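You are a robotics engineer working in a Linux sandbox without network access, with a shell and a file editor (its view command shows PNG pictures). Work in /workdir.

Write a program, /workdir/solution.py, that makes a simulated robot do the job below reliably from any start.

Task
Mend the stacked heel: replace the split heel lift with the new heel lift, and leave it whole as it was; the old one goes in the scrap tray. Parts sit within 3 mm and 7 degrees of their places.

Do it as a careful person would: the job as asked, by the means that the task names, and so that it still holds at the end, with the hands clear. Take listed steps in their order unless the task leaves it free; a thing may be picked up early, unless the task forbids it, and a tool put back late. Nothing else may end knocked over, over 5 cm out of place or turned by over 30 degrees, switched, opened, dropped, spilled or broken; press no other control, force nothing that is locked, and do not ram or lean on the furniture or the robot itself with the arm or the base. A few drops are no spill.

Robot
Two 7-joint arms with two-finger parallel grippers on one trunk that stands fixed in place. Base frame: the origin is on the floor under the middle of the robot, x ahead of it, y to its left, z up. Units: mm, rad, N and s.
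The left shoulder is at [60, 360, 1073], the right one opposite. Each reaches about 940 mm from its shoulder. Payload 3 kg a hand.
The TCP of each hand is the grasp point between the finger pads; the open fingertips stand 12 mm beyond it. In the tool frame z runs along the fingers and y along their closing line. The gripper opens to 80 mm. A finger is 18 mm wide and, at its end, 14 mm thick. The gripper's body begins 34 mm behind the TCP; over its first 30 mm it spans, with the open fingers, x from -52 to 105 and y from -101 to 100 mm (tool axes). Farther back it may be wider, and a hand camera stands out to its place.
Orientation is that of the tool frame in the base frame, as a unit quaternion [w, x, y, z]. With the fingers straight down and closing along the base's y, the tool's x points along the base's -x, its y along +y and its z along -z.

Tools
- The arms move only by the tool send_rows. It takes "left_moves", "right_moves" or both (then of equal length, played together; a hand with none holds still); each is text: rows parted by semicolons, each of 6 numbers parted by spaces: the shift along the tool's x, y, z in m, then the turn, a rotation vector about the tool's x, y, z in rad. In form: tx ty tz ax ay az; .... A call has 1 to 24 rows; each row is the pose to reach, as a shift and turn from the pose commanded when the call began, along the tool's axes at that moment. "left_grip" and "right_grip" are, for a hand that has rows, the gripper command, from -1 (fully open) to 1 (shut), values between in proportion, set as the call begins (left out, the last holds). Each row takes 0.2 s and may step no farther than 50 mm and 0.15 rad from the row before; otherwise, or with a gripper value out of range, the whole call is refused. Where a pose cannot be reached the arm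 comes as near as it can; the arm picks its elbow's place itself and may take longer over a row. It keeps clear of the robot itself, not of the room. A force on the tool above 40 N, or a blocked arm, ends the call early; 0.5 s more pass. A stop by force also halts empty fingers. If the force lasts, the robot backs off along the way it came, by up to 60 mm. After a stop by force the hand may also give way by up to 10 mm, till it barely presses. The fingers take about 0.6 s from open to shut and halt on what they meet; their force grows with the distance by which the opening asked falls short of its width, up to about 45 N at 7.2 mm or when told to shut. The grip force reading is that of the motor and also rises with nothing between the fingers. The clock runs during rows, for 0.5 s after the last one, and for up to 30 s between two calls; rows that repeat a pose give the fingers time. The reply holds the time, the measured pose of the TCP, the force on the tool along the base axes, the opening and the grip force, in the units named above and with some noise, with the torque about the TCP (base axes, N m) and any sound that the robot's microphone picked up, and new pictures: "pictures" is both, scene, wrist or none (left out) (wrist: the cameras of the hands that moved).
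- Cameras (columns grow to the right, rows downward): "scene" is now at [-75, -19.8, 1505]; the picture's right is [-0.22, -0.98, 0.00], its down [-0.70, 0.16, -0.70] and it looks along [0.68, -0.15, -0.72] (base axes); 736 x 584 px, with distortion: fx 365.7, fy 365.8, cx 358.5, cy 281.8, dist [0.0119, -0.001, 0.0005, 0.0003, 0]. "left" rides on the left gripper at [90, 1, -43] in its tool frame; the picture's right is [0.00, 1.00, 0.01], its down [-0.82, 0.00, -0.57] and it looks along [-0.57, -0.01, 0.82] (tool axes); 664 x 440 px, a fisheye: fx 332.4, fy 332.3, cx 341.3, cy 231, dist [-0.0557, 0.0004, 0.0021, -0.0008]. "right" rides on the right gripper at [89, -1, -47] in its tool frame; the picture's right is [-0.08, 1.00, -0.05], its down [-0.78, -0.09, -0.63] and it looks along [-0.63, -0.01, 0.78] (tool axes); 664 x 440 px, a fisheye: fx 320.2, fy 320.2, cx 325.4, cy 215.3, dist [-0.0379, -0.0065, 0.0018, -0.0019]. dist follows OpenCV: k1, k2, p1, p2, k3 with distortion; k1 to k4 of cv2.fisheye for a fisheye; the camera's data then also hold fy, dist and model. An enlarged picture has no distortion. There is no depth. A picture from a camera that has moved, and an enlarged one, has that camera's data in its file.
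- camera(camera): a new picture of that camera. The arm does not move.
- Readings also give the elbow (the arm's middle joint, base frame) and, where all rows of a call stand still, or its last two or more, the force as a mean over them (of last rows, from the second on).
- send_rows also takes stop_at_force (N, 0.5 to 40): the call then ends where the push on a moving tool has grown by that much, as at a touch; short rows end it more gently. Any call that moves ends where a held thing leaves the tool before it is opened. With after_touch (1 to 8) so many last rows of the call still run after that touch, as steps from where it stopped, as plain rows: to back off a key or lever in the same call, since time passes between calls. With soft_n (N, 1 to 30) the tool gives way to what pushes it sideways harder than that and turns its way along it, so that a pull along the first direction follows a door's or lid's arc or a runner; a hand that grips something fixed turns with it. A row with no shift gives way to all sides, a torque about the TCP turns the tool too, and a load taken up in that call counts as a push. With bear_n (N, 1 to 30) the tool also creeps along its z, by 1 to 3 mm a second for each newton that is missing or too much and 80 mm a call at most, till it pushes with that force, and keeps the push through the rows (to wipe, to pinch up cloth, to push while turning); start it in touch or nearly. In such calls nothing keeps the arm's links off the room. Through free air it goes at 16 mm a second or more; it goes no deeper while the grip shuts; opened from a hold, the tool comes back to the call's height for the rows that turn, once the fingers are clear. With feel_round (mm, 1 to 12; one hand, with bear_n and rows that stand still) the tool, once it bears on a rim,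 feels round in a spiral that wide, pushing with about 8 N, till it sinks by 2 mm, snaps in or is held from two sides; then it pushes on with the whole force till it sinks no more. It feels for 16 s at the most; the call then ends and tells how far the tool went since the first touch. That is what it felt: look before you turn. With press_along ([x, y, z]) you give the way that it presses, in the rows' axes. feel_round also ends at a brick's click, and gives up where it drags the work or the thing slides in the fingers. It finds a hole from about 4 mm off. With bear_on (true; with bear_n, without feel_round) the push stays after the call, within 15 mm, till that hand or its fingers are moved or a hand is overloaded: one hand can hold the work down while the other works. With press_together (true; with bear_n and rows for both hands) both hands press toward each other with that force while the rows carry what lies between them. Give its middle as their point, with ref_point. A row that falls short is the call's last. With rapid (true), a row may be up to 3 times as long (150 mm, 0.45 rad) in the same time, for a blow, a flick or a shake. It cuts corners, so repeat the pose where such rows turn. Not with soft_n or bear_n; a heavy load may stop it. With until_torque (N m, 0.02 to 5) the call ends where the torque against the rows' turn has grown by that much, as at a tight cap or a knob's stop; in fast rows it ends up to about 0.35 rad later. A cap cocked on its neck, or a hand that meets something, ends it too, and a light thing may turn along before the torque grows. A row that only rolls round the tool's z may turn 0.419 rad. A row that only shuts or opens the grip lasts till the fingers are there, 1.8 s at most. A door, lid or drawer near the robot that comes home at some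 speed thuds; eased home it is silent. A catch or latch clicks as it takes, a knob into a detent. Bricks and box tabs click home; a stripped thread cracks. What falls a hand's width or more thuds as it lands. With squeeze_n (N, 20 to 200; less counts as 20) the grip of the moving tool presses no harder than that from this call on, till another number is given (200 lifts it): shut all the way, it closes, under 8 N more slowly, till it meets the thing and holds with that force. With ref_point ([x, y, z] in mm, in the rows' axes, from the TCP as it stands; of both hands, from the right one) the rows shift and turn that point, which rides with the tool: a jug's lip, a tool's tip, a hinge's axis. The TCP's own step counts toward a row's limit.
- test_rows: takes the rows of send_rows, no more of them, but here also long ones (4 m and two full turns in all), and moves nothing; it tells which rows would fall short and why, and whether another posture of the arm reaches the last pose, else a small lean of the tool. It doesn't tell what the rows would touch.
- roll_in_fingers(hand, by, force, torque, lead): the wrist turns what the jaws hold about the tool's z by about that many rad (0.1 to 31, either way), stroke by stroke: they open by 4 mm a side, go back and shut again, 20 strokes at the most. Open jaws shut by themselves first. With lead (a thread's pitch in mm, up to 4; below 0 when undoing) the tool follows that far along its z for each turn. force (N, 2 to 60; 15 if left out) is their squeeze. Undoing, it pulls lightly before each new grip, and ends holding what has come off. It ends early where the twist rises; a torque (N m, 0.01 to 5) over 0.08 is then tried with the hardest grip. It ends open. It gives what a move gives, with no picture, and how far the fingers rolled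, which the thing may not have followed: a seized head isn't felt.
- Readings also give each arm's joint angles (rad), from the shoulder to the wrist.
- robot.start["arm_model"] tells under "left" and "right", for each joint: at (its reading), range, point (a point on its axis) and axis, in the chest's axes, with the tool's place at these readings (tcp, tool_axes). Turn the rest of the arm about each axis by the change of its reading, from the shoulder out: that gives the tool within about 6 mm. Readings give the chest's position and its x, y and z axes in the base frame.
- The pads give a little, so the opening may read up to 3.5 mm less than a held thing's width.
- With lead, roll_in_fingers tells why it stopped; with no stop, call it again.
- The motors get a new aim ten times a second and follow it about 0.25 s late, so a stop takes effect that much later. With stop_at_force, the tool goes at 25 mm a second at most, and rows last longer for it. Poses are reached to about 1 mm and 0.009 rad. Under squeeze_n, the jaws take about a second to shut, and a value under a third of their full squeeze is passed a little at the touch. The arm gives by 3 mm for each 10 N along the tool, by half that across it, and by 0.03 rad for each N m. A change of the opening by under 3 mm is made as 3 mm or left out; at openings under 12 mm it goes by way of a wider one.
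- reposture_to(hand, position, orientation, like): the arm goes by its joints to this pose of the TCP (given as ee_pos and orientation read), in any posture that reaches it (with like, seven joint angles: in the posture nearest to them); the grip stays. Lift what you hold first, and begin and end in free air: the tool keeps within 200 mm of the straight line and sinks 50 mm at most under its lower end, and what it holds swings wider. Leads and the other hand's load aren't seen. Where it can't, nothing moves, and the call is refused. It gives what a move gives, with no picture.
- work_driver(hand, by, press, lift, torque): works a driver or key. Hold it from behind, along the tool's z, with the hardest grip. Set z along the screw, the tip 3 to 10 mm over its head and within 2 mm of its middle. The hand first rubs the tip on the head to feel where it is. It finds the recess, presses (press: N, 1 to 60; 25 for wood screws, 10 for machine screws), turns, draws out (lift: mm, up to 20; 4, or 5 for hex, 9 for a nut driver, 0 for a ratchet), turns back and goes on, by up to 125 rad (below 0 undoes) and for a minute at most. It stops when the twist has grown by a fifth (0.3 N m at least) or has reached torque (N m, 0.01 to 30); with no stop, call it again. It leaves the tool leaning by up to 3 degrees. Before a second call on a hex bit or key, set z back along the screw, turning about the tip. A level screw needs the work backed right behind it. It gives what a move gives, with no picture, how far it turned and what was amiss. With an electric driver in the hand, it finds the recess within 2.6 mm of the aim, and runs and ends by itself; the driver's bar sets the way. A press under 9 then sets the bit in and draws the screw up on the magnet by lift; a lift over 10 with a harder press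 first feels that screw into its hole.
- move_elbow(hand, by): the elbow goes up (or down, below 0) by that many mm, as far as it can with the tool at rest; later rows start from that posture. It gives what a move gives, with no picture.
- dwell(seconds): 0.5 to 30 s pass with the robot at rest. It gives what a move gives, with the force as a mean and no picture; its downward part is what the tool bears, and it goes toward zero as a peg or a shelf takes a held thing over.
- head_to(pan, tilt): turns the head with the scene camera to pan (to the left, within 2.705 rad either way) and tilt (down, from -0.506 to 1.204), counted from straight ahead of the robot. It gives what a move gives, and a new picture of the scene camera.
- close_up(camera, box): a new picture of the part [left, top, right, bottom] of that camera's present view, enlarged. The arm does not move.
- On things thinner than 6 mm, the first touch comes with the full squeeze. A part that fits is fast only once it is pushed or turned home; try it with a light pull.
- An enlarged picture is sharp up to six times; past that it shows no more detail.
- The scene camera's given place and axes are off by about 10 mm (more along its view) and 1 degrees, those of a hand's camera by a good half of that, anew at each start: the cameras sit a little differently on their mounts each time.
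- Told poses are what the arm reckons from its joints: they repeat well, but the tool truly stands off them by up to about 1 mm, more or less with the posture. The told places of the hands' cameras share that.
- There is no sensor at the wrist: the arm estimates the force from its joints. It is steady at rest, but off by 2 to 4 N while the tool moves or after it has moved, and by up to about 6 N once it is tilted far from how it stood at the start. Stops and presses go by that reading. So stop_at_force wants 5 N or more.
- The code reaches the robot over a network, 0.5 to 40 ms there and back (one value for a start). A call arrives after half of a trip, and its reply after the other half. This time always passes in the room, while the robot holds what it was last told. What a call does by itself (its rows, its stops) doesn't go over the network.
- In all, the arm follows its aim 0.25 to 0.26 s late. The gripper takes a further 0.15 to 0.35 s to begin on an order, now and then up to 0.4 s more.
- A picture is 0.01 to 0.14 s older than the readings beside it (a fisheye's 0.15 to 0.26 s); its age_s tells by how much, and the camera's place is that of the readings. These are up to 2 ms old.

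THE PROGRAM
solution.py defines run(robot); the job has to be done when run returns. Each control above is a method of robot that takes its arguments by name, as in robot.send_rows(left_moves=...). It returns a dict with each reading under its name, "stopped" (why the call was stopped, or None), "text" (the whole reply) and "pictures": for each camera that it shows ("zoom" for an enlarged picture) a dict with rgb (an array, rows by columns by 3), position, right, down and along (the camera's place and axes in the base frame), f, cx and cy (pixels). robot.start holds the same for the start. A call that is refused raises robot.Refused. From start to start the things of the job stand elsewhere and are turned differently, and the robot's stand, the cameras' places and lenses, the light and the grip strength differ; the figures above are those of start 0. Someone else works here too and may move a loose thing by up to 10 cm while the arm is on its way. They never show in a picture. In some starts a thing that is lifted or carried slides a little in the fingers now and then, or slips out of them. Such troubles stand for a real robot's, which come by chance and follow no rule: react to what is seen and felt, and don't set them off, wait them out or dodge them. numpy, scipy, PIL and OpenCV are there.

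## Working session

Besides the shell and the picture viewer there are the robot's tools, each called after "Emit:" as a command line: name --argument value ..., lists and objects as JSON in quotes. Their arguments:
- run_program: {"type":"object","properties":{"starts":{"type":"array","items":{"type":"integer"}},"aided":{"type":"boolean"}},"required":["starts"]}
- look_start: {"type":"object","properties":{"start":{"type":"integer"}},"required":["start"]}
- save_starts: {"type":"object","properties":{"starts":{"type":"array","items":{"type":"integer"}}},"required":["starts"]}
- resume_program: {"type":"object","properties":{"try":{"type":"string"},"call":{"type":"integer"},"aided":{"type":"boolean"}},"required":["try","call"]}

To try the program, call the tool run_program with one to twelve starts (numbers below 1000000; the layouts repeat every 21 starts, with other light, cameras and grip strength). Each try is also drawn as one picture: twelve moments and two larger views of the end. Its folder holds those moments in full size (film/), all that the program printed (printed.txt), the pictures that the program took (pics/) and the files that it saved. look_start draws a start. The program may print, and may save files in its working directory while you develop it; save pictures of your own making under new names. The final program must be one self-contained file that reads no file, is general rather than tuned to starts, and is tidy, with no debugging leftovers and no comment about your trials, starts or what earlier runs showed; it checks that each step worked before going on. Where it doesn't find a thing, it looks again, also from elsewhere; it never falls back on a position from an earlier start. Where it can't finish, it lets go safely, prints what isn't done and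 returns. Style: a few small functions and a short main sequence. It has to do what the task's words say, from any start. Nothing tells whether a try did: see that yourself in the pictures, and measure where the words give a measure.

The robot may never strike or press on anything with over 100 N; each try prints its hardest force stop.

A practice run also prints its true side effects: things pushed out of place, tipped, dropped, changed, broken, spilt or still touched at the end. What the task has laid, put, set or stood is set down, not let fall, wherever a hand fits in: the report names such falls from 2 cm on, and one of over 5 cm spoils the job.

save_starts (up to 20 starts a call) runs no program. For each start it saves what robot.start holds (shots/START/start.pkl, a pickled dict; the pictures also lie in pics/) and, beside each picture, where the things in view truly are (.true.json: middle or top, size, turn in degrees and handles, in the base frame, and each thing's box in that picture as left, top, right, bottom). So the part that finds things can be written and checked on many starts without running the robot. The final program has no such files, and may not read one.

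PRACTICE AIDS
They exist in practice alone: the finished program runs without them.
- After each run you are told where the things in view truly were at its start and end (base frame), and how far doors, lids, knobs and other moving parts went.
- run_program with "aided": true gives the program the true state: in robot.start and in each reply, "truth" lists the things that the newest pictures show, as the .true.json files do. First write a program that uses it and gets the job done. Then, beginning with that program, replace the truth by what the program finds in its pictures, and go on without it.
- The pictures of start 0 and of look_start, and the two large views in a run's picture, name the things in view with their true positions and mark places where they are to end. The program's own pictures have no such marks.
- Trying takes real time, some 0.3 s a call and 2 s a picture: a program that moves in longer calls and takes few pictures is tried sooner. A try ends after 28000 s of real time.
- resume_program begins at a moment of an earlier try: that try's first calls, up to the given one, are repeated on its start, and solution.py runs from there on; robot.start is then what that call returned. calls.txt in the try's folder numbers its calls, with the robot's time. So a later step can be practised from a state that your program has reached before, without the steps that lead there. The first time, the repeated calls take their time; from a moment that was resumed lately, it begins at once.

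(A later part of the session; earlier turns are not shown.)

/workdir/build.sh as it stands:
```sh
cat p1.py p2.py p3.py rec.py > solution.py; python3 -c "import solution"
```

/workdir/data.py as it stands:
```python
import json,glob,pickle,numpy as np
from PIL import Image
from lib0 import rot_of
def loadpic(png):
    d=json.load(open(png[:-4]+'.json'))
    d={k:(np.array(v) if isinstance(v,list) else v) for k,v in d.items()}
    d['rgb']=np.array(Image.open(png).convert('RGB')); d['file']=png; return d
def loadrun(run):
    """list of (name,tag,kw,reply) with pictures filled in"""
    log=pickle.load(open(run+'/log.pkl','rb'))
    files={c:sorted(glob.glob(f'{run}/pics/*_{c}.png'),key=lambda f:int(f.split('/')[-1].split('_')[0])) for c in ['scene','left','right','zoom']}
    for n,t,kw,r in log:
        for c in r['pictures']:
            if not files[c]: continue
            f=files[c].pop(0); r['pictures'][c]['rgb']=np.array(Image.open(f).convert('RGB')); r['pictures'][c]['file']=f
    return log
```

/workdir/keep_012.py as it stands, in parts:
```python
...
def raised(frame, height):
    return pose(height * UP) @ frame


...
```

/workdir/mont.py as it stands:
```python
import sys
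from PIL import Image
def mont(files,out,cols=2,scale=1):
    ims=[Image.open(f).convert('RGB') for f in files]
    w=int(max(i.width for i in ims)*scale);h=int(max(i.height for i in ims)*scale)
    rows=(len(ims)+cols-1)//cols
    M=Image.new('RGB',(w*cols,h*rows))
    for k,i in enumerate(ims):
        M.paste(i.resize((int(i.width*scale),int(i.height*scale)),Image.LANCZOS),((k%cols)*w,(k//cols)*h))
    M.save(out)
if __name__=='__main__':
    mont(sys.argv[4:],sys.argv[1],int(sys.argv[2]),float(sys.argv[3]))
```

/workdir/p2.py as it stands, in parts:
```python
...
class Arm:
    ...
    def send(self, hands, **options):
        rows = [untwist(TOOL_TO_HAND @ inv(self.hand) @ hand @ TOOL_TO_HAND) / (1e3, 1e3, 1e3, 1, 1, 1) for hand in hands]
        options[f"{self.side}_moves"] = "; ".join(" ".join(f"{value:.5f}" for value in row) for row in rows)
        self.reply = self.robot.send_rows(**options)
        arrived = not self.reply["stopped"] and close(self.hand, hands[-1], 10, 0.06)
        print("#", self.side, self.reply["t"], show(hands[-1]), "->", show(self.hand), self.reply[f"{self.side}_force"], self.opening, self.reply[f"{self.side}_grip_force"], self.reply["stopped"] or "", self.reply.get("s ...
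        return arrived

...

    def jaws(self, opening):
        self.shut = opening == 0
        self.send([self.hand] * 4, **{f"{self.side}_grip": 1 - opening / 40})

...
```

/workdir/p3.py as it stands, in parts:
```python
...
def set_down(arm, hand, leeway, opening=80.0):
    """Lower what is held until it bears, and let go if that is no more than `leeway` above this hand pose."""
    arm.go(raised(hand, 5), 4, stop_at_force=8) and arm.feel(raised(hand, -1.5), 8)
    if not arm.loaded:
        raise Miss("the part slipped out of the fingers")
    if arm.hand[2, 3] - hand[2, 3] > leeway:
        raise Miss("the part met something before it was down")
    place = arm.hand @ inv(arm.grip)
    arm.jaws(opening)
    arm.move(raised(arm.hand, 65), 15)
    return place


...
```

View /workdir/v/a.png

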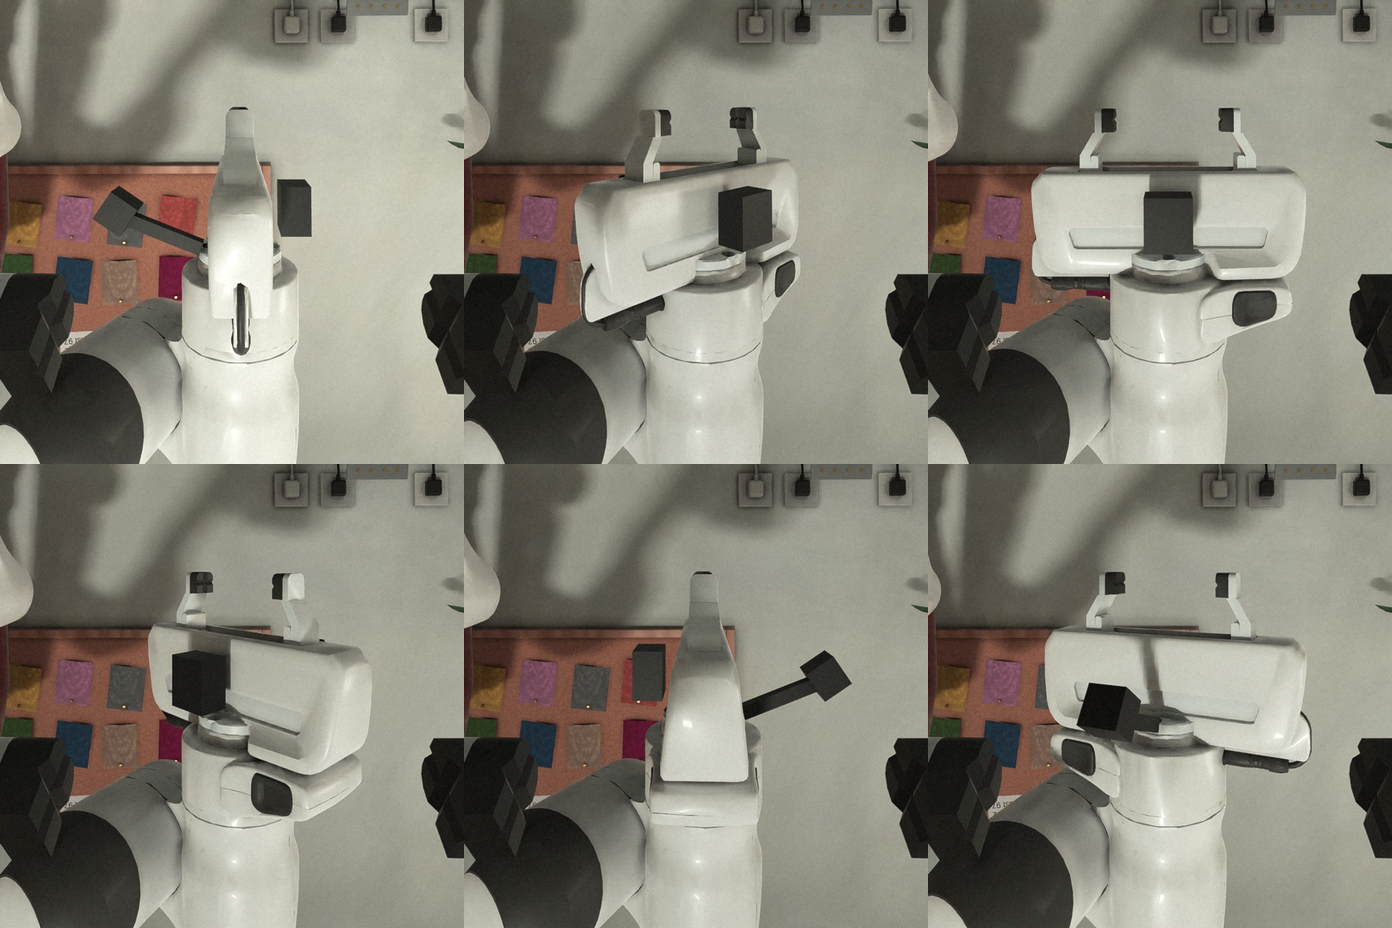

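```bash
cd /workdir
python3 - <<'E'
s=open('p2.py').read()
s=s.replace('''    def jaws(self, opening):
        self.shut = opening == 0
        self.send([self.hand] * 4,''','''    def jaws(self, opening, ease=0.0):
        self.shut = opening == 0
        self.send([raised(self.hand, ease)] * 4,''')
open('p2.py','w').write(s)
s=open('p3.py').read()
s=s.replace("    arm.jaws(opening)\n","    arm.jaws(opening, 1.5)\n")
open('p3.py','w').write(s)
s=open('data.py').read()
s=s.replace("    for n,t,kw,r in log:\n","    now=0\n    for n,t,kw,r in log:\n        now=r.setdefault('t',now)\n")
open('data.py','w').write(s)
open('pics.py','w').write('''import sys,os,pickle,glob
run,t0,t1=sys.argv[1],float(sys.argv[2]),float(sys.argv[3]); n=int(sys.argv[4]) if len(sys.argv)>4 else 6
run='runs/'+run
log=pickle.load(open(run+'/log.pkl','rb'))
files={c:sorted(glob.glob(f'{run}/pics/*_{c}.png'),key=lambda f:int(f.split('/')[-1].split('_')[0])) for c in ['scene','left','right','zoom']}
now=0;fs=[]
for _,_,kw,r in log:
    now=r.get('t',now)
    for c in r['pictures']:
        if files[c]:
            f=files[c].pop(0)
            if t0<=now<=t1: fs.append((now,f))
fs=fs[:n]; print([(t,f.split('/')[-1]) for t,f in fs])
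os.system('python3 mont.py v/a.png %d 0.55 '%min(len(fs),4 if len(fs)>6 else 3)+' '.join(f for t,f in fs))
''')
E
sh build.sh; python3 pics.py 012_start3 269 300
```

```text
[(269.5, '174_zoom.png'), (273.7, '176_right.png'), (273.7, '177_zoom.png'), (273.7, '178_zoom.png'), (273.7, '179_zoom.png'), (273.7, '180_zoom.png')]
```

View /workdir/v/a.png

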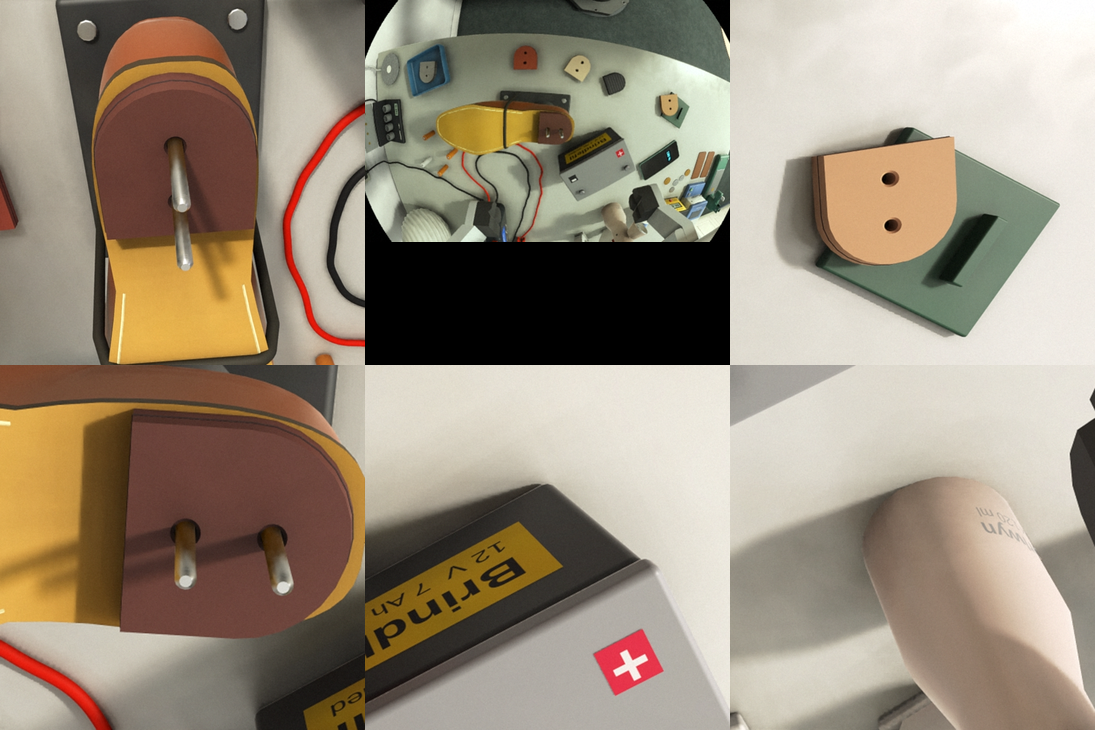

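Emit:
run_program --starts '[4,5,6,7,8,9,10,11,12,13,14,16]' --aided true

```text
start 4: the program ran to its end; ended at 418 s after 215 calls; force stops 0; side effects: none; picture: runs/013_start4/film.png
truly, at the start (base frame, mm): heel lift middle [717.0, -310.0, 832.0], turned -88.0 degrees; new heel lift middle [706.0, -2.0, 742.0], turned -125.0 degrees; heel lift middle [717.0, -312.0, 852.0], turned -88.0 degrees; heel lift middle [717.0, -313.0, 862.0], turned -88.0 degrees; rubber heel tip middle [717.0, -314.0, 873.0], turned -88.0 degrees; split heel lift middle [717.0, -311.0, 842.0], turned -88.0 degrees; heel scrap top [661.0, -611.0, 726.0], turned -88.0 degrees; lift rest middle [706.0, -2.0, 730.0], turned -125.0 degrees; scooter battery middle [837.0, -219.0, 774.0], turned -125.0 degrees; mobile phone middle [841.0, 12.0, 726.0], turned -17.0 degrees; bobble remover power middle [951.0, 21.0, 799.0], slid to -0.0 (shut 0.0, open 14.0)
truly, at the end (base frame, mm): heel lift middle [717.0, -310.0, 832.0], turned -88.0 degrees; new heel lift middle [717.0, -311.0, 842.0], turned -87.0 degrees; heel lift middle [590.0, 27.0, 727.0], turned -146.0 degrees; heel lift middle [632.0, -107.0, 727.0], turned -62.0 degrees; rubber heel tip middle [618.0, -212.0, 727.0], turned -71.0 degrees; split heel lift middle [646.0, -614.0, 731.0], turned 20.0 degrees; heel scrap top [661.0, -611.0, 726.0], turned -88.0 degrees
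truly, parts that move: bobble remover power slides from 0 (shut) to 14 (open) mm: -0 at the start, -0 to -0 on the way, -0 at the end; battery charger switch slides from 0 (shut) to 14 (open) mm: 0 at the start, 0 to 0 on the way, 0 at the end; cell charger lid turns from 0 (shut) to 105 (open) degrees: 105 at the start, 105 to 105 on the way, 105 at the end
Trying again: the tray is no longer where it was
Trying again: the tray is no longer where it was
Trying again: the right hand did not get down to its goal
Not done: could not stack the new lift

start 5: the program ran to its end; ended at 543 s after 273 calls; force stops 0; side effects: none; picture: runs/013_start5/film.png
truly, at the start (base frame, mm): heel lift middle [761.0, -314.0, 840.0], turned -90.0 degrees; new heel lift middle [697.0, 12.0, 749.0], turned 103.0 degrees; heel lift middle [761.0, -316.0, 860.0], turned -90.0 degrees; heel lift middle [761.0, -317.0, 869.0], turned -90.0 degrees; rubber heel tip middle [761.0, -318.0, 880.0], turned -90.0 degrees; split heel lift middle [761.0, -315.0, 850.0], turned -90.0 degrees; heel scrap top [713.0, -589.0, 734.0], turned -72.0 degrees; lift rest middle [711.0, 26.0, 737.0], turned -101.0 degrees; mobile phone middle [847.0, -17.0, 734.0], turned 22.0 degrees
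truly, at the end (base frame, mm): heel lift middle [761.0, -314.0, 840.0], turned -90.0 degrees; new heel lift middle [761.0, -315.0, 850.0], turned -91.0 degrees; heel lift middle [761.0, -316.0, 860.0], turned -91.0 degrees; heel lift middle [761.0, -317.0, 869.0], turned -90.0 degrees; rubber heel tip middle [761.0, -318.0, 880.0], turned -91.0 degrees; split heel lift middle [706.0, -598.0, 739.0], turned 64.0 degrees; heel scrap top [713.0, -589.0, 734.0], turned -72.0 degrees
truly, parts that move: bobble remover power slides from 0 (shut) to 14 (open) mm: -0 at the start, -0 to -0 on the way, -0 at the end; battery charger switch slides from 0 (shut) to 14 (open) mm: 0 at the start, 0 to 0 on the way, 0 at the end; cell charger lid turns from 0 (shut) to 105 (open) degrees: 101.4 at the start, 101.4 to 101.4 on the way, 101.4 at the end
Trying again: the part slipped out of the fingers
Trying again: the right hand did not arrive (stopped in row 4 (right hand): the held thing left the tool; the commanded pose is now the measured one)
Trying again: the right hand did not arrive (stopped in row 5 (right hand): the held thing left the tool; the commanded pose is now the measured one)
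Trying again: the right hand did not arrive (stopped in row 4 (right hand): the held thing left the tool; the commanded pose is now the measured one)
The heel is mended.

start 6: the program ran to its end; ended at 436 s after 238 calls; force stops 0; side effects: none; picture: runs/013_start6/film.png
truly, at the start (base frame, mm): heel lift middle [781.0, -454.0, 839.0], turned -96.0 degrees; new heel lift middle [807.0, -50.0, 748.0], turned 146.0 degrees; heel lift middle [780.0, -456.0, 859.0], turned -96.0 degrees; heel lift middle [780.0, -457.0, 869.0], turned -96.0 degrees; rubber heel tip middle [780.0, -458.0, 879.0], turned -96.0 degrees; split heel lift middle [780.0, -455.0, 849.0], turned -96.0 degrees; heel scrap top [724.0, -764.0, 733.0], turned -84.0 degrees
truly, at the end (base frame, mm): heel lift middle [781.0, -454.0, 839.0], turned -96.0 degrees; new heel lift middle [780.0, -454.0, 849.0], turned -96.0 degrees; heel lift middle [781.0, -455.0, 859.0], turned -96.0 degrees; heel lift middle [780.0, -457.0, 869.0], turned -96.0 degrees; rubber heel tip middle [780.0, -458.0, 879.0], turned -96.0 degrees; split heel lift middle [712.0, -769.0, 738.0], turned 21.0 degrees; heel scrap top [724.0, -764.0, 733.0], turned -84.0 degrees
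truly, parts that move: bobble remover power slides from 0 (shut) to 14 (open) mm: -0 at the start, -0 to -0 on the way, -0 at the end; battery charger switch slides from 0 (shut) to 14 (open) mm: 0 at the start, 0 to 0 on the way, 0 at the end; cell charger lid turns from 0 (shut) to 105 (open) degrees: 101.8 at the start, 101.8 to 101.8 on the way, 101.8 at the end
The heel is mended.

start 7: the program ran to its end; ended at 124 s after 57 calls; force stops 0; side effects: none; picture: runs/013_start7/film.png
truly, at the start (base frame, mm): heel lift middle [662.0, -345.0, 823.0], turned -96.0 degrees; new heel lift middle [687.0, 23.0, 732.0], turned -143.0 degrees; heel lift middle [662.0, -347.0, 842.0], turned -96.0 degrees; heel lift middle [662.0, -348.0, 852.0], turned -96.0 degrees; rubber heel tip middle [662.0, -349.0, 863.0], turned -96.0 degrees; split heel lift middle [662.0, -346.0, 832.0], turned -96.0 degrees; heel scrap top [616.0, -579.0, 716.0], turned -74.0 degrees; lift rest middle [688.0, 24.0, 720.0], turned -143.0 degrees; mobile phone middle [778.0, -56.0, 716.0], turned -47.0 degrees; scrap tray middle [616.0, -579.0, 725.0], turned -74.0 degrees; coin middle [853.0, 33.0, 714.0], turned -102.0 degrees; rechargeable cell middle [709.0, -664.0, 738.0], turned -54.0 degrees; scooter battery middle [854.0, -250.0, 764.0], turned -81.0 degrees
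truly, at the end (base frame, mm): heel lift middle [662.0, -345.0, 823.0], turned -96.0 degrees; new heel lift middle [687.0, 23.0, 732.0], turned -143.0 degrees; heel lift middle [662.0, -347.0, 842.0], turned -96.0 degrees; heel lift middle [662.0, -348.0, 852.0], turned -96.0 degrees; rubber heel tip middle [662.0, -349.0, 863.0], turned -96.0 degrees; split heel lift middle [662.0, -346.0, 832.0], turned -96.0 degrees; heel scrap top [616.0, -579.0, 716.0], turned -74.0 degrees; scrap tray middle [616.0, -579.0, 725.0], turned -74.0 degrees
truly, parts that move: battery charger switch slides from 0 (shut) to 14 (open) mm: 0 at the start, 0 to 0 on the way, 0 at the end; cordless clothes steamer power slides from 0 (shut) to 14 (open) mm: 0 at the start, 0 to 0 on the way, 0 at the end; bobble remover power slides from 0 (shut) to 14 (open) mm: -0 at the start, -0 to -0 on the way, -0 at the end; cell charger lid turns from 0 (shut) to 105 (open) degrees: 98.1 at the start, 98.1 to 98.1 on the way, 98.1 at the end
Not done: the new lift was not found

start 8: the program ran to its end; ended at 295 s after 143 calls; force stops 0; side effects: heel split is still touched; picture: runs/013_start8/film.png
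truly, at the start (base frame, mm): heel lift middle [368.0, -787.0, 831.0], turned -133.0 degrees; new heel lift middle [581.0, -485.0, 741.0], turned -90.0 degrees; heel lift middle [367.0, -789.0, 851.0], turned -133.0 degrees; heel lift middle [366.0, -789.0, 861.0], turned -133.0 degrees; rubber heel tip middle [366.0, -790.0, 871.0], turned -133.0 degrees; split heel lift middle [368.0, -788.0, 841.0], turned -133.0 degrees; heel scrap top [165.0, -955.0, 725.0], turned -160.0 degrees
truly, at the end (base frame, mm): heel lift middle [368.0, -787.0, 831.0], turned -133.0 degrees; new heel lift middle [581.0, -485.0, 741.0], turned -90.0 degrees; heel lift middle [656.0, -733.0, 726.0], turned -32.0 degrees; heel lift middle [702.0, -390.0, 726.0], turned 175.0 degrees; rubber heel tip middle [522.0, -661.0, 726.0], turned -119.0 degrees; split heel lift middle [429.0, -434.0, 1097.0], turned -12.0 degrees; heel scrap top [165.0, -955.0, 725.0], turned -160.0 degrees; lift rest middle [601.0, -479.0, 728.0], turned -117.0 degrees
truly, parts that move: bobble remover power slides from 0 (shut) to 14 (open) mm: -0 at the start, -0 to -0 on the way, -0 at the end; battery charger switch slides from 0 (shut) to 14 (open) mm: 0 at the start, 0 to 0 on the way, 0 at the end; counting money box lid turns from 0 (shut) to 105 (open) degrees: -0 at the start, -0 to -0 on the way, -0 at the end; punch lever turns from 0 (shut) to 35 (open) degrees: -0 at the start, -0 to -0 on the way, -0 at the end; cell charger lid turns from 0 (shut) to 105 (open) degrees: 98.2 at the start, 98.2 to 98.2 on the way, 98.2 at the end; cordless clothes steamer power slides from 0 (shut) to 14 (open) mm: 0 at the start, 0 to 0 on the way, 0 at the end; label printer print button slides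 from 0 (shut) to 3 (open) mm: -0 at the start, -0 to -0 on the way, -0 at the end
Trying again: the tray is no longer where it was
Trying again: the tray is no longer where it was
Trying again: the tray is no longer where it was
Trying again: the tray is no longer where it was
Not done: could not scrap the split lift

start 9: the program ran to its end; ended at 445 s after 238 calls; force stops 0; side effects: none; picture: runs/013_start9/film.png
truly, at the start (base frame, mm): heel lift middle [702.0, -312.0, 840.0], turned -91.0 degrees; new heel lift middle [638.0, 5.0, 749.0], turned -115.0 degrees; heel lift middle [702.0, -314.0, 860.0], turned -91.0 degrees; heel lift middle [702.0, -315.0, 870.0], turned -91.0 degrees; rubber heel tip middle [702.0, -316.0, 880.0], turned -91.0 degrees; split heel lift middle [702.0, -313.0, 850.0], turned -91.0 degrees; heel scrap top [696.0, -551.0, 734.0], turned -97.0 degrees; lift rest middle [638.0, 6.0, 737.0], turned -115.0 degrees
truly, at the end (base frame, mm): heel lift middle [702.0, -312.0, 840.0], turned -91.0 degrees; new heel lift middle [702.0, -313.0, 850.0], turned -91.0 degrees; heel lift middle [701.0, -314.0, 860.0], turned -91.0 degrees; heel lift middle [701.0, -315.0, 870.0], turned -91.0 degrees; rubber heel tip middle [702.0, -316.0, 880.0], turned -91.0 degrees; split heel lift middle [692.0, -570.0, 739.0], turned 39.0 degrees; heel scrap top [696.0, -551.0, 734.0], turned -97.0 degrees
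truly, parts that move: bobble remover power slides from 0 (shut) to 14 (open) mm: -0 at the start, -0 to -0 on the way, -0 at the end; battery charger switch slides from 0 (shut) to 14 (open) mm: 0 at the start, 0 to 0 on the way, 0 at the end; cell charger lid turns from 0 (shut) to 105 (open) degrees: 98.1 at the start, 98.1 to 98.1 on the way, 98.1 at the end; cordless clothes steamer power slides from 0 (shut) to 14 (open) mm: 0 at the start, 0 to 0 on the way, 0 at the end
Trying again: the tray is no longer where it was
The heel is mended.

start 10: the program ran to its end; ended at 409 s after 227 calls; force stops 0; side effects: none; picture: runs/013_start10/film.png
truly, at the start (base frame, mm): heel lift middle [732.0, -177.0, 834.0], turned -83.0 degrees; new heel lift middle [589.0, 170.0, 743.0], turned -112.0 degrees; heel lift middle [732.0, -178.0, 853.0], turned -83.0 degrees; heel lift middle [732.0, -179.0, 863.0], turned -83.0 degrees; rubber heel tip middle [732.0, -180.0, 874.0], turned -83.0 degrees; split heel lift middle [732.0, -178.0, 843.0], turned -83.0 degrees; heel scrap top [695.0, -419.0, 727.0], turned -95.0 degrees; lift rest middle [589.0, 170.0, 731.0], turned -112.0 degrees; scrap tray middle [695.0, -419.0, 736.0], turned -95.0 degrees
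truly, at the end (base frame, mm): heel lift middle [732.0, -176.0, 834.0], turned -83.0 degrees; new heel lift middle [732.0, -177.0, 843.0], turned -83.0 degrees; heel lift middle [732.0, -178.0, 853.0], turned -83.0 degrees; heel lift middle [732.0, -179.0, 863.0], turned -83.0 degrees; rubber heel tip middle [732.0, -180.0, 874.0], turned -83.0 degrees; split heel lift middle [691.0, -441.0, 732.0], turned 54.0 degrees; heel scrap top [695.0, -419.0, 727.0], turned -95.0 degrees
truly, parts that move: bobble remover power slides from 0 (shut) to 14 (open) mm: -0 at the start, -0 to -0 on the way, -0 at the end; battery charger switch slides from 0 (shut) to 14 (open) mm: 0 at the start, 0 to 0 on the way, 0 at the end; cell charger lid turns from 0 (shut) to 105 (open) degrees: 98.4 at the start, 98.4 to 98.4 on the way, 98.4 at the end
Trying again: the tray is no longer where it was
Trying again: the tray is no longer where it was
The heel is mended.

start 11: the program ran to its end; ended at 219 s after 113 calls; force stops 0; side effects: heel split is still touched; picture: runs/013_start11/film.png
truly, at the start (base frame, mm): heel lift middle [756.0, -240.0, 824.0], turned -87.0 degrees; new heel lift middle [706.0, 52.0, 733.0], turned 124.0 degrees; heel lift middle [756.0, -242.0, 843.0], turned -87.0 degrees; heel lift middle [756.0, -243.0, 853.0], turned -87.0 degrees; rubber heel tip middle [756.0, -244.0, 864.0], turned -87.0 degrees; split heel lift middle [756.0, -241.0, 834.0], turned -87.0 degrees; heel scrap top [789.0, -497.0, 718.0], turned -84.0 degrees; lift rest middle [712.0, 37.0, 721.0], turned -80.0 degrees
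truly, at the end (base frame, mm): heel lift middle [756.0, -240.0, 824.0], turned -87.0 degrees; new heel lift middle [706.0, 52.0, 733.0], turned 124.0 degrees; heel lift middle [653.0, -535.0, 719.0], turned 27.0 degrees; heel lift middle [642.0, -53.0, 719.0], turned -154.0 degrees; rubber heel tip middle [655.0, -144.0, 719.0], turned -66.0 degrees; split heel lift middle [426.0, -431.0, 1096.0], turned -12.0 degrees; heel scrap top [789.0, -497.0, 718.0], turned -84.0 degrees
truly, parts that move: bobble remover power slides from 0 (shut) to 14 (open) mm: -0 at the start, -0 to -0 on the way, -0 at the end; battery charger switch slides from 0 (shut) to 14 (open) mm: 0 at the start, 0 to 0 on the way, 0 at the end; cell charger lid turns from 0 (shut) to 105 (open) degrees: 102.4 at the start, 102.4 to 102.4 on the way, 102.4 at the end
Trying again: the tray is out of reach
Trying again: the tray is out of reach
Trying again: the tray is out of reach
Trying again: the tray is out of reach
Not done: could not scrap the split lift

start 12: the program ran to its end; ended at 417 s after 231 calls; force stops 0; side effects: none; picture: runs/013_start12/film.png
truly, at the start (base frame, mm): heel lift middle [729.0, -321.0, 820.0], turned -94.0 degrees; new heel lift middle [686.0, -658.0, 730.0], turned -60.0 degrees; heel lift middle [729.0, -323.0, 840.0], turned -94.0 degrees; heel lift middle [729.0, -324.0, 850.0], turned -94.0 degrees; rubber heel tip middle [729.0, -325.0, 861.0], turned -94.0 degrees; split heel lift middle [729.0, -322.0, 830.0], turned -94.0 degrees; heel scrap top [657.0, 37.0, 714.0], turned -100.0 degrees; scrap tray middle [657.0, 37.0, 723.0], turned -100.0 degrees
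truly, at the end (base frame, mm): heel lift middle [729.0, -321.0, 820.0], turned -94.0 degrees; new heel lift middle [728.0, -322.0, 830.0], turned -94.0 degrees; heel lift middle [729.0, -323.0, 840.0], turned -95.0 degrees; heel lift middle [729.0, -324.0, 850.0], turned -95.0 degrees; rubber heel tip middle [729.0, -325.0, 861.0], turned -94.0 degrees; split heel lift middle [655.0, 38.0, 719.0], turned 170.0 degrees; heel scrap top [657.0, 37.0, 714.0], turned -100.0 degrees
truly, parts that move: cordless clothes steamer power slides from 0 (shut) to 14 (open) mm: 0 at the start, 0 to 0 on the way, 0 at the end; battery charger switch slides from 0 (shut) to 14 (open) mm: 0 at the start, 0 to 0 on the way, 0 at the end; cell charger lid turns from 0 (shut) to 105 (open) degrees: 105 at the start, 105 to 105 on the way, 105 at the end; bobble remover power slides from 0 (shut) to 14 (open) mm: -0 at the start, -0 to -0 on the way, -0 at the end
Trying again: the part met something before it was down
Trying again: the part met something before it was down
Trying again: the part met something before it was down
The heel is mended.

start 13: the program ran to its end; ended at 447 s after 242 calls; force stops 0; side effects: none; picture: runs/013_start13/film.png
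truly, at the start (base frame, mm): heel lift middle [716.0, -283.0, 834.0], turned -91.0 degrees; new heel lift middle [705.0, 116.0, 743.0], turned -53.0 degrees; heel lift middle [716.0, -285.0, 854.0], turned -91.0 degrees; heel lift middle [716.0, -286.0, 864.0], turned -91.0 degrees; rubber heel tip middle [716.0, -287.0, 874.0], turned -91.0 degrees; split heel lift middle [716.0, -284.0, 844.0], turned -91.0 degrees; heel scrap top [628.0, -612.0, 728.0], turned -104.0 degrees
truly, at the end (base frame, mm): heel lift middle [716.0, -283.0, 834.0], turned -91.0 degrees; new heel lift middle [716.0, -283.0, 844.0], turned -91.0 degrees; heel lift middle [716.0, -284.0, 854.0], turned -91.0 degrees; heel lift middle [716.0, -285.0, 864.0], turned -91.0 degrees; rubber heel tip middle [716.0, -287.0, 874.0], turned -91.0 degrees; split heel lift middle [628.0, -613.0, 733.0], turned 150.0 degrees; heel scrap top [628.0, -612.0, 728.0], turned -104.0 degrees
truly, parts that move: bobble remover power slides from 0 (shut) to 14 (open) mm: -0 at the start, -0 to -0 on the way, -0 at the end; battery charger switch slides from 0 (shut) to 14 (open) mm: 0 at the start, 0 to 0 on the way, 0 at the end; cell charger lid turns from 0 (shut) to 105 (open) degrees: 99 at the start, 99 to 99 on the way, 99 at the end; label printer print button slides from 0 (shut) to 3 (open) mm: -0 at the start, -0 to -0 on the way, -0 at the end
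The heel is mended.

start 14: the program ran to its end; ended at 47 s after 17 calls; force stops 0; side effects: none; picture: runs/013_start14/film.png
truly, at the start (base frame, mm): heel lift middle [745.0, -246.0, 820.0], turned -87.0 degrees; new heel lift middle [636.0, 46.0, 730.0], turned -115.0 degrees; heel lift middle [746.0, -248.0, 840.0], turned -87.0 degrees; heel lift middle [746.0, -249.0, 850.0], turned -87.0 degrees; rubber heel tip middle [746.0, -250.0, 860.0], turned -87.0 degrees; split heel lift middle [746.0, -247.0, 830.0], turned -87.0 degrees; heel scrap top [669.0, -601.0, 714.0], turned -77.0 degrees; lift rest middle [636.0, 46.0, 717.0], turned -115.0 degrees; scooter battery middle [841.0, -152.0, 762.0], turned -72.0 degrees; mobile phone middle [826.0, 53.0, 714.0], turned 16.0 degrees; bobble remover power middle [976.0, 60.0, 787.0], slid to -0.0 (shut 0.0, open 14.0); steamer filler cap middle [1045.0, -18.0, 882.0], turned -54.0 degrees
truly, at the end (base frame, mm): heel lift middle [745.0, -246.0, 820.0], turned -87.0 degrees; new heel lift middle [636.0, 46.0, 730.0], turned -115.0 degrees; heel lift middle [746.0, -248.0, 840.0], turned -87.0 degrees; heel lift middle [746.0, -249.0, 850.0], turned -87.0 degrees; rubber heel tip middle [746.0, -250.0, 860.0], turned -87.0 degrees; split heel lift middle [746.0, -247.0, 830.0], turned -87.0 degrees; heel scrap top [669.0, -601.0, 714.0], turned -77.0 degrees
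truly, parts that move: bobble remover power slides from 0 (shut) to 14 (open) mm: -0 at the start, -0 to -0 on the way, -0 at the end; battery charger switch slides from 0 (shut) to 14 (open) mm: 0 at the start, 0 to 0 on the way, 0 at the end
Not done: the right camera had too few good views to be calibrated

start 16: the program ran to its end; ended at 260 s after 136 calls; force stops 0; side effects: heel split is still touched; picture: runs/013_start16/film.png
truly, at the start (base frame, mm): heel lift middle [716.0, -301.0, 827.0], turned -93.0 degrees; new heel lift middle [759.0, 78.0, 736.0], turned 137.0 degrees; heel lift middle [716.0, -303.0, 846.0], turned -93.0 degrees; heel lift middle [716.0, -304.0, 856.0], turned -93.0 degrees; rubber heel tip middle [716.0, -305.0, 867.0], turned -93.0 degrees; split heel lift middle [716.0, -302.0, 836.0], turned -93.0 degrees; heel scrap top [628.0, -550.0, 720.0], turned -70.0 degrees; scrap tray middle [628.0, -550.0, 729.0], turned -70.0 degrees
truly, at the end (base frame, mm): heel lift middle [716.0, -301.0, 827.0], turned -93.0 degrees; new heel lift middle [759.0, 78.0, 736.0], turned 137.0 degrees; heel lift middle [583.0, -340.0, 721.0], turned 2.0 degrees; heel lift middle [630.0, -85.0, 721.0], turned -156.0 degrees; rubber heel tip middle [645.0, -191.0, 721.0], turned -70.0 degrees; split heel lift middle [428.0, -434.0, 1092.0], turned -11.0 degrees; heel scrap top [628.0, -550.0, 720.0], turned -70.0 degrees; scrap tray middle [628.0, -550.0, 729.0], turned -70.0 degrees
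truly, parts that move: battery charger switch slides from 0 (shut) to 14 (open) mm: 0 at the start, 0 to 0 on the way, 0 at the end; cordless clothes steamer power slides from 0 (shut) to 14 (open) mm: 0 at the start, 0 to 0 on the way, 0 at the end; cell charger lid turns from 0 (shut) to 105 (open) degrees: 100.6 at the start, 100.6 to 100.6 on the way, 100.6 at the end
Trying again: the tray is no longer where it was
Trying again: the tray is no longer where it was
Trying again: the tray is no longer where it was
Trying again: the tray is no longer where it was
Not done: could not scrap the split lift
```

```bash
cd /workdir
echo == 7; grep -A1 "# cand 0.[6-9]" runs/013_start7/log.txt | head -8; echo == 14; grep -E "circle|spot" runs/013_start14/log.txt; for s in 8 16 4; do echo == $s; grep -E "^# tray " runs/013_start$s/log.txt | head -14; done; echo == 12; grep -B3 "^Trying" runs/013_start12/log.txt | cut -c1-140; echo; grep -h "warmth new" runs/013*/log.txt | grep "0.15 1" | awk '{printf "%s ",$5}' | cut -c1-600
```

```text
== 7
# cand 0.77 [685.4 28.7 730.0 | -145.0 0.0 0.0]
#   warmth new lift 0.084 [0.15 1.  ]
--
# cand 0.81 [687.3 24.3 730.0 | -145.0 0.0 0.0]
#   warmth new lift 0.121 [0.15 1.  ]
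--
# cand 0.81 [688.9 22.0 730.0 | -145.0 0.0 0.0]
#   warmth new lift 0.134 [0.15 1.  ]
== 14
# spot (np.int64(353), np.int64(251)) 0.77 [742.2 -240.7 873.3 | -88.1 0.0 0.0] 0.80625
# circle 0.55 [754.7 -253.2 868.2 | -87.1 0.0 0.0]
# circle 0.6 [750.8 -243.2 867.1 | -87.2 0.0 0.0]
# circle 0.56 [755.9 -253.7 868.3 | -87.0 0.0 0.0]
# circle 0.62 [754.0 -251.8 867.2 | -87.0 0.0 0.0]
# circle 0.77 [750.6 -258.4 867.9 | -86.9 0.0 0.0]
# circle 0.76 [745.2 -257.8 868.0 | -86.9 0.0 0.0]
== 8
# tray 0.81 0.0 [334.0 -818.7 747.1 | 45.0 0.0 0.0]
# tray 0.8 0.0 [69.0 -1173.7 747.1 | 140.0 0.0 0.0]
# tray 0.76 0.0 [841.5 -473.7 747.1 | 45.0 0.0 0.0]
# tray 0.74 0.0 [886.5 -446.2 747.1 | 130.0 0.0 0.0]
# tray 0.7 0.0 [26.5 -1191.2 747.1 | 45.0 0.0 0.0]
# tray 0.69 0.0 [884.0 -713.7 747.1 | 20.0 0.0 0.0]
# tray 0.68 0.0 [89.0 -1188.7 747.1 | 40.0 0.0 0.0]
# tray 0.68 0.06 [194.0 -943.7 747.1 | 35.0 0.0 0.0]
# tray 0.77 0.0 [846.5 -476.2 747.1 | 140.0 0.0 0.0]
# tray 0.76 0.0 [351.5 -801.2 747.1 | 45.0 0.0 0.0]
# tray 0.76 0.0 [284.0 -871.2 747.1 | 45.0 0.0 0.0]
# tray 0.74 0.0 [884.0 -443.7 747.1 | 130.0 0.0 0.0]
# tray 0.72 0.0 [539.0 -811.2 747.1 | 90.0 0.0 0.0]
# tray 0.69 0.0 [194.0 -956.2 747.1 | 45.0 0.0 0.0]
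== 16
# tray 0.97 0.63 [628.4 -553.5 743.4 | 110.0 0.0 0.0]
# tray pose 0.5036399295569467 [626.6 -552.5 735.1 | 20.1 0.0 0.0]
# tray 0.96 0.48 [625.9 -551.0 743.4 | 110.0 0.0 0.0]
# tray 0.73 0.0 [850.9 184.0 743.4 | 85.0 0.0 0.0]
# tray 0.72 0.0 [720.9 -793.5 743.4 | 0.0 0.0 0.0]
# tray 0.69 0.0 [1145.9 -331.0 743.4 | 15.0 0.0 0.0]
# tray 0.68 0.0 [890.9 289.0 743.4 | 165.0 0.0 0.0]
# tray 0.65 0.0 [1085.9 -473.5 743.4 | 110.0 0.0 0.0]
# tray 0.64 0.03 [713.4 -521.0 743.4 | 105.0 0.0 0.0]
# tray 0.62 0.0 [1173.4 -446.0 743.4 | 100.0 0.0 0.0]
# tray 0.97 0.74 [628.4 -551.0 743.4 | 110.0 0.0 0.0]
# tray pose -0.41991019586888 [628.0 -551.7 735.1 | 20.0 0.0 0.0]
# tray 0.95 0.43 [625.9 -551.0 743.4 | 110.0 0.0 0.0]
# tray 0.73 0.0 [850.9 184.0 743.4 | 85.0 0.0 0.0]
== 4
# tray 0.95 1.0 [658.8 -610.1 748.0 | 90.0 0.0 0.0]
# tray pose -1.1762455332408326 [658.0 -608.6 740.1 | 17.1 0.0 0.0]
# tray 0.94 1.0 [658.8 -610.1 748.0 | 90.0 0.0 0.0]
# tray pose -2.4875095450122906 [659.6 -609.4 740.1 | 16.6 0.0 0.0]
# tray 0.85 0.95 [648.8 -610.1 748.0 | 95.0 0.0 0.0]
# tray pose -3.4852279198897858 [649.6 -610.0 740.1 | 17.6 0.0 0.0]
# tray 0.94 1.0 [658.8 -610.1 748.0 | 90.0 0.0 0.0]
# tray pose -2.4679981556751542 [659.0 -609.5 740.1 | 16.0 0.0 0.0]
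# tray 0.94 0.99 [658.8 -612.6 748.0 | 95.0 0.0 0.0]
# tray pose -1.9252870914268545 [658.5 -610.8 740.1 | 20.0 0.0 0.0]
# tray 0.83 0.88 [651.3 -612.6 748.0 | 95.0 0.0 0.0]
# tray pose -2.499109752069982 [652.5 -611.8 740.2 | 20.0 0.0 0.0]
== 12
# in hand lift 3 0.85 [3.4 1.1 2.2 | 0.1 -0.4 -0.6] was [3.3 1.1 2.3 | -0.0 -0.1 -0.6]
# right 301.1 [729.7 -328.3 881.0 | -94.5 -0.4 -0.6] -> [729.7 -328.4 881.5 | -94.5 -0.3 -0.6] [0.0, -1.3, 2.0] 51.8 38.7  
# right 302.7 [729.7 -328.3 853.0 | -94.5 -0.4 -0.6] -> [729.0 -328.6 872.2 | -94.5 -0.3 -0.6] [0.1, -1.7, 2.2] 51.8 38.7 stopped in row 5 (
Trying again: the part met something before it was down
--
# right 374.1 [729.5 -327.9 881.6 | -94.5 0.2 0.0] -> [729.0 -327.7 881.7 | -95.2 0.2 -0.1] [0.4, -1.5, 3.5] 46.5 39.2  
# right 375.4 [729.5 -327.9 873.6 | -94.5 0.2 0.0] -> [729.5 -327.8 874.0 | -94.2 0.2 -0.1] [0.8, -1.3, 4.0] 46.5 39.0  
# right 376.9 [729.5 -327.9 867.1 | -94.5 0.2 0.0] -> [729.3 -327.8 873.4 | -94.2 0.2 -0.0] [0.5, -1.4, 3.8] 46.5 38.8 stopped in row 5 (rig
Trying again: the part met something before it was down
--
# right 382.8 [729.5 -328.3 881.5 | -94.5 0.0 -0.0] -> [729.8 -328.1 881.7 | -94.5 -0.2 0.0] [-1.0, -3.2, 4.3] 46.5 38.6  
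# right 384.1 [729.5 -328.3 873.5 | -94.5 0.0 -0.0] -> [729.5 -328.8 873.6 | -94.5 -0.2 0.0] [-0.1, -2.7, 4.1] 46.5 38.0  
# right 385.6 [729.5 -328.3 867.0 | -94.5 0.0 -0.0] -> [729.4 -328.7 873.1 | -94.5 -0.1 -0.1] [-0.2, -3.0, 4.1] 46.5 38.7 stopped in row 5 (
Trying again: the part met something before it was down

0.178 0.222 0.219 0.155 0.21 0.295 0.268 0.272 0.285 0.051 0.208 0.133 0.067 0.044 0.077 0.013 0.061 0.042 0.064 0.022 0.06 0.25 0.165 0.177 0.169 0.177 0.169 0.164 0.182 0.173 0.22 0.201 0.23 0.226 0.235 0.084 -0.037 0.089 0.06 0.083 0.332 -0.023 -0.026 0.058 -0.002 -0.021 0.034 0.121 -0.037 -0.026 0.0 -0.025 -0.011 0.12 0.121 -0.014 0.336 -0.18 -0.016 0.134 -0.018 0.134 0.135 0.136 -0.056 -0.001 -0.021 -0.028 -0.022 -0.114 0.218 -0.039 -0.036 -0.039 -0.034 -0.03 0.323 0.01 -0.037 -0.201 0.011 -0.035 -0.039 0.115 -0.064 0.019 0.311 -0.021 0.296 -0.059 -0.004 -0.15 0.314 -0.017 -0.006 0.127 -0
```

```bash
cd /workdir && python3 - <<'E'
import os,glob
def nth(run,c,k): return sorted(glob.glob(f'runs/{run}/pics/*_{c}.png'))[k]
fs=[nth('013_start14','zoom',1),nth('013_start14','zoom',4),nth('013_start7','right',2),nth('013_start8','right',4),nth('013_start11','right',4),nth('013_start16','right',-2),nth('013_start4','right',10),nth('013_start10','right',4),nth('013_start9','right',4)]
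print(fs); os.system('python3 mont.py v/a.png 3 0.7 '+' '.join(fs))
E
```

```text
['runs/013_start14/pics/006_zoom.png', 'runs/013_start14/pics/015_zoom.png', 'runs/013_start7/pics/033_right.png', 'runs/013_start8/pics/039_right.png', 'runs/013_start11/pics/038_right.png', 'runs/013_start16/pics/161_right.png', 'runs/013_start4/pics/143_right.png', 'runs/013_start10/pics/039_right.png', 'runs/013_start9/pics/038_right.png']
```

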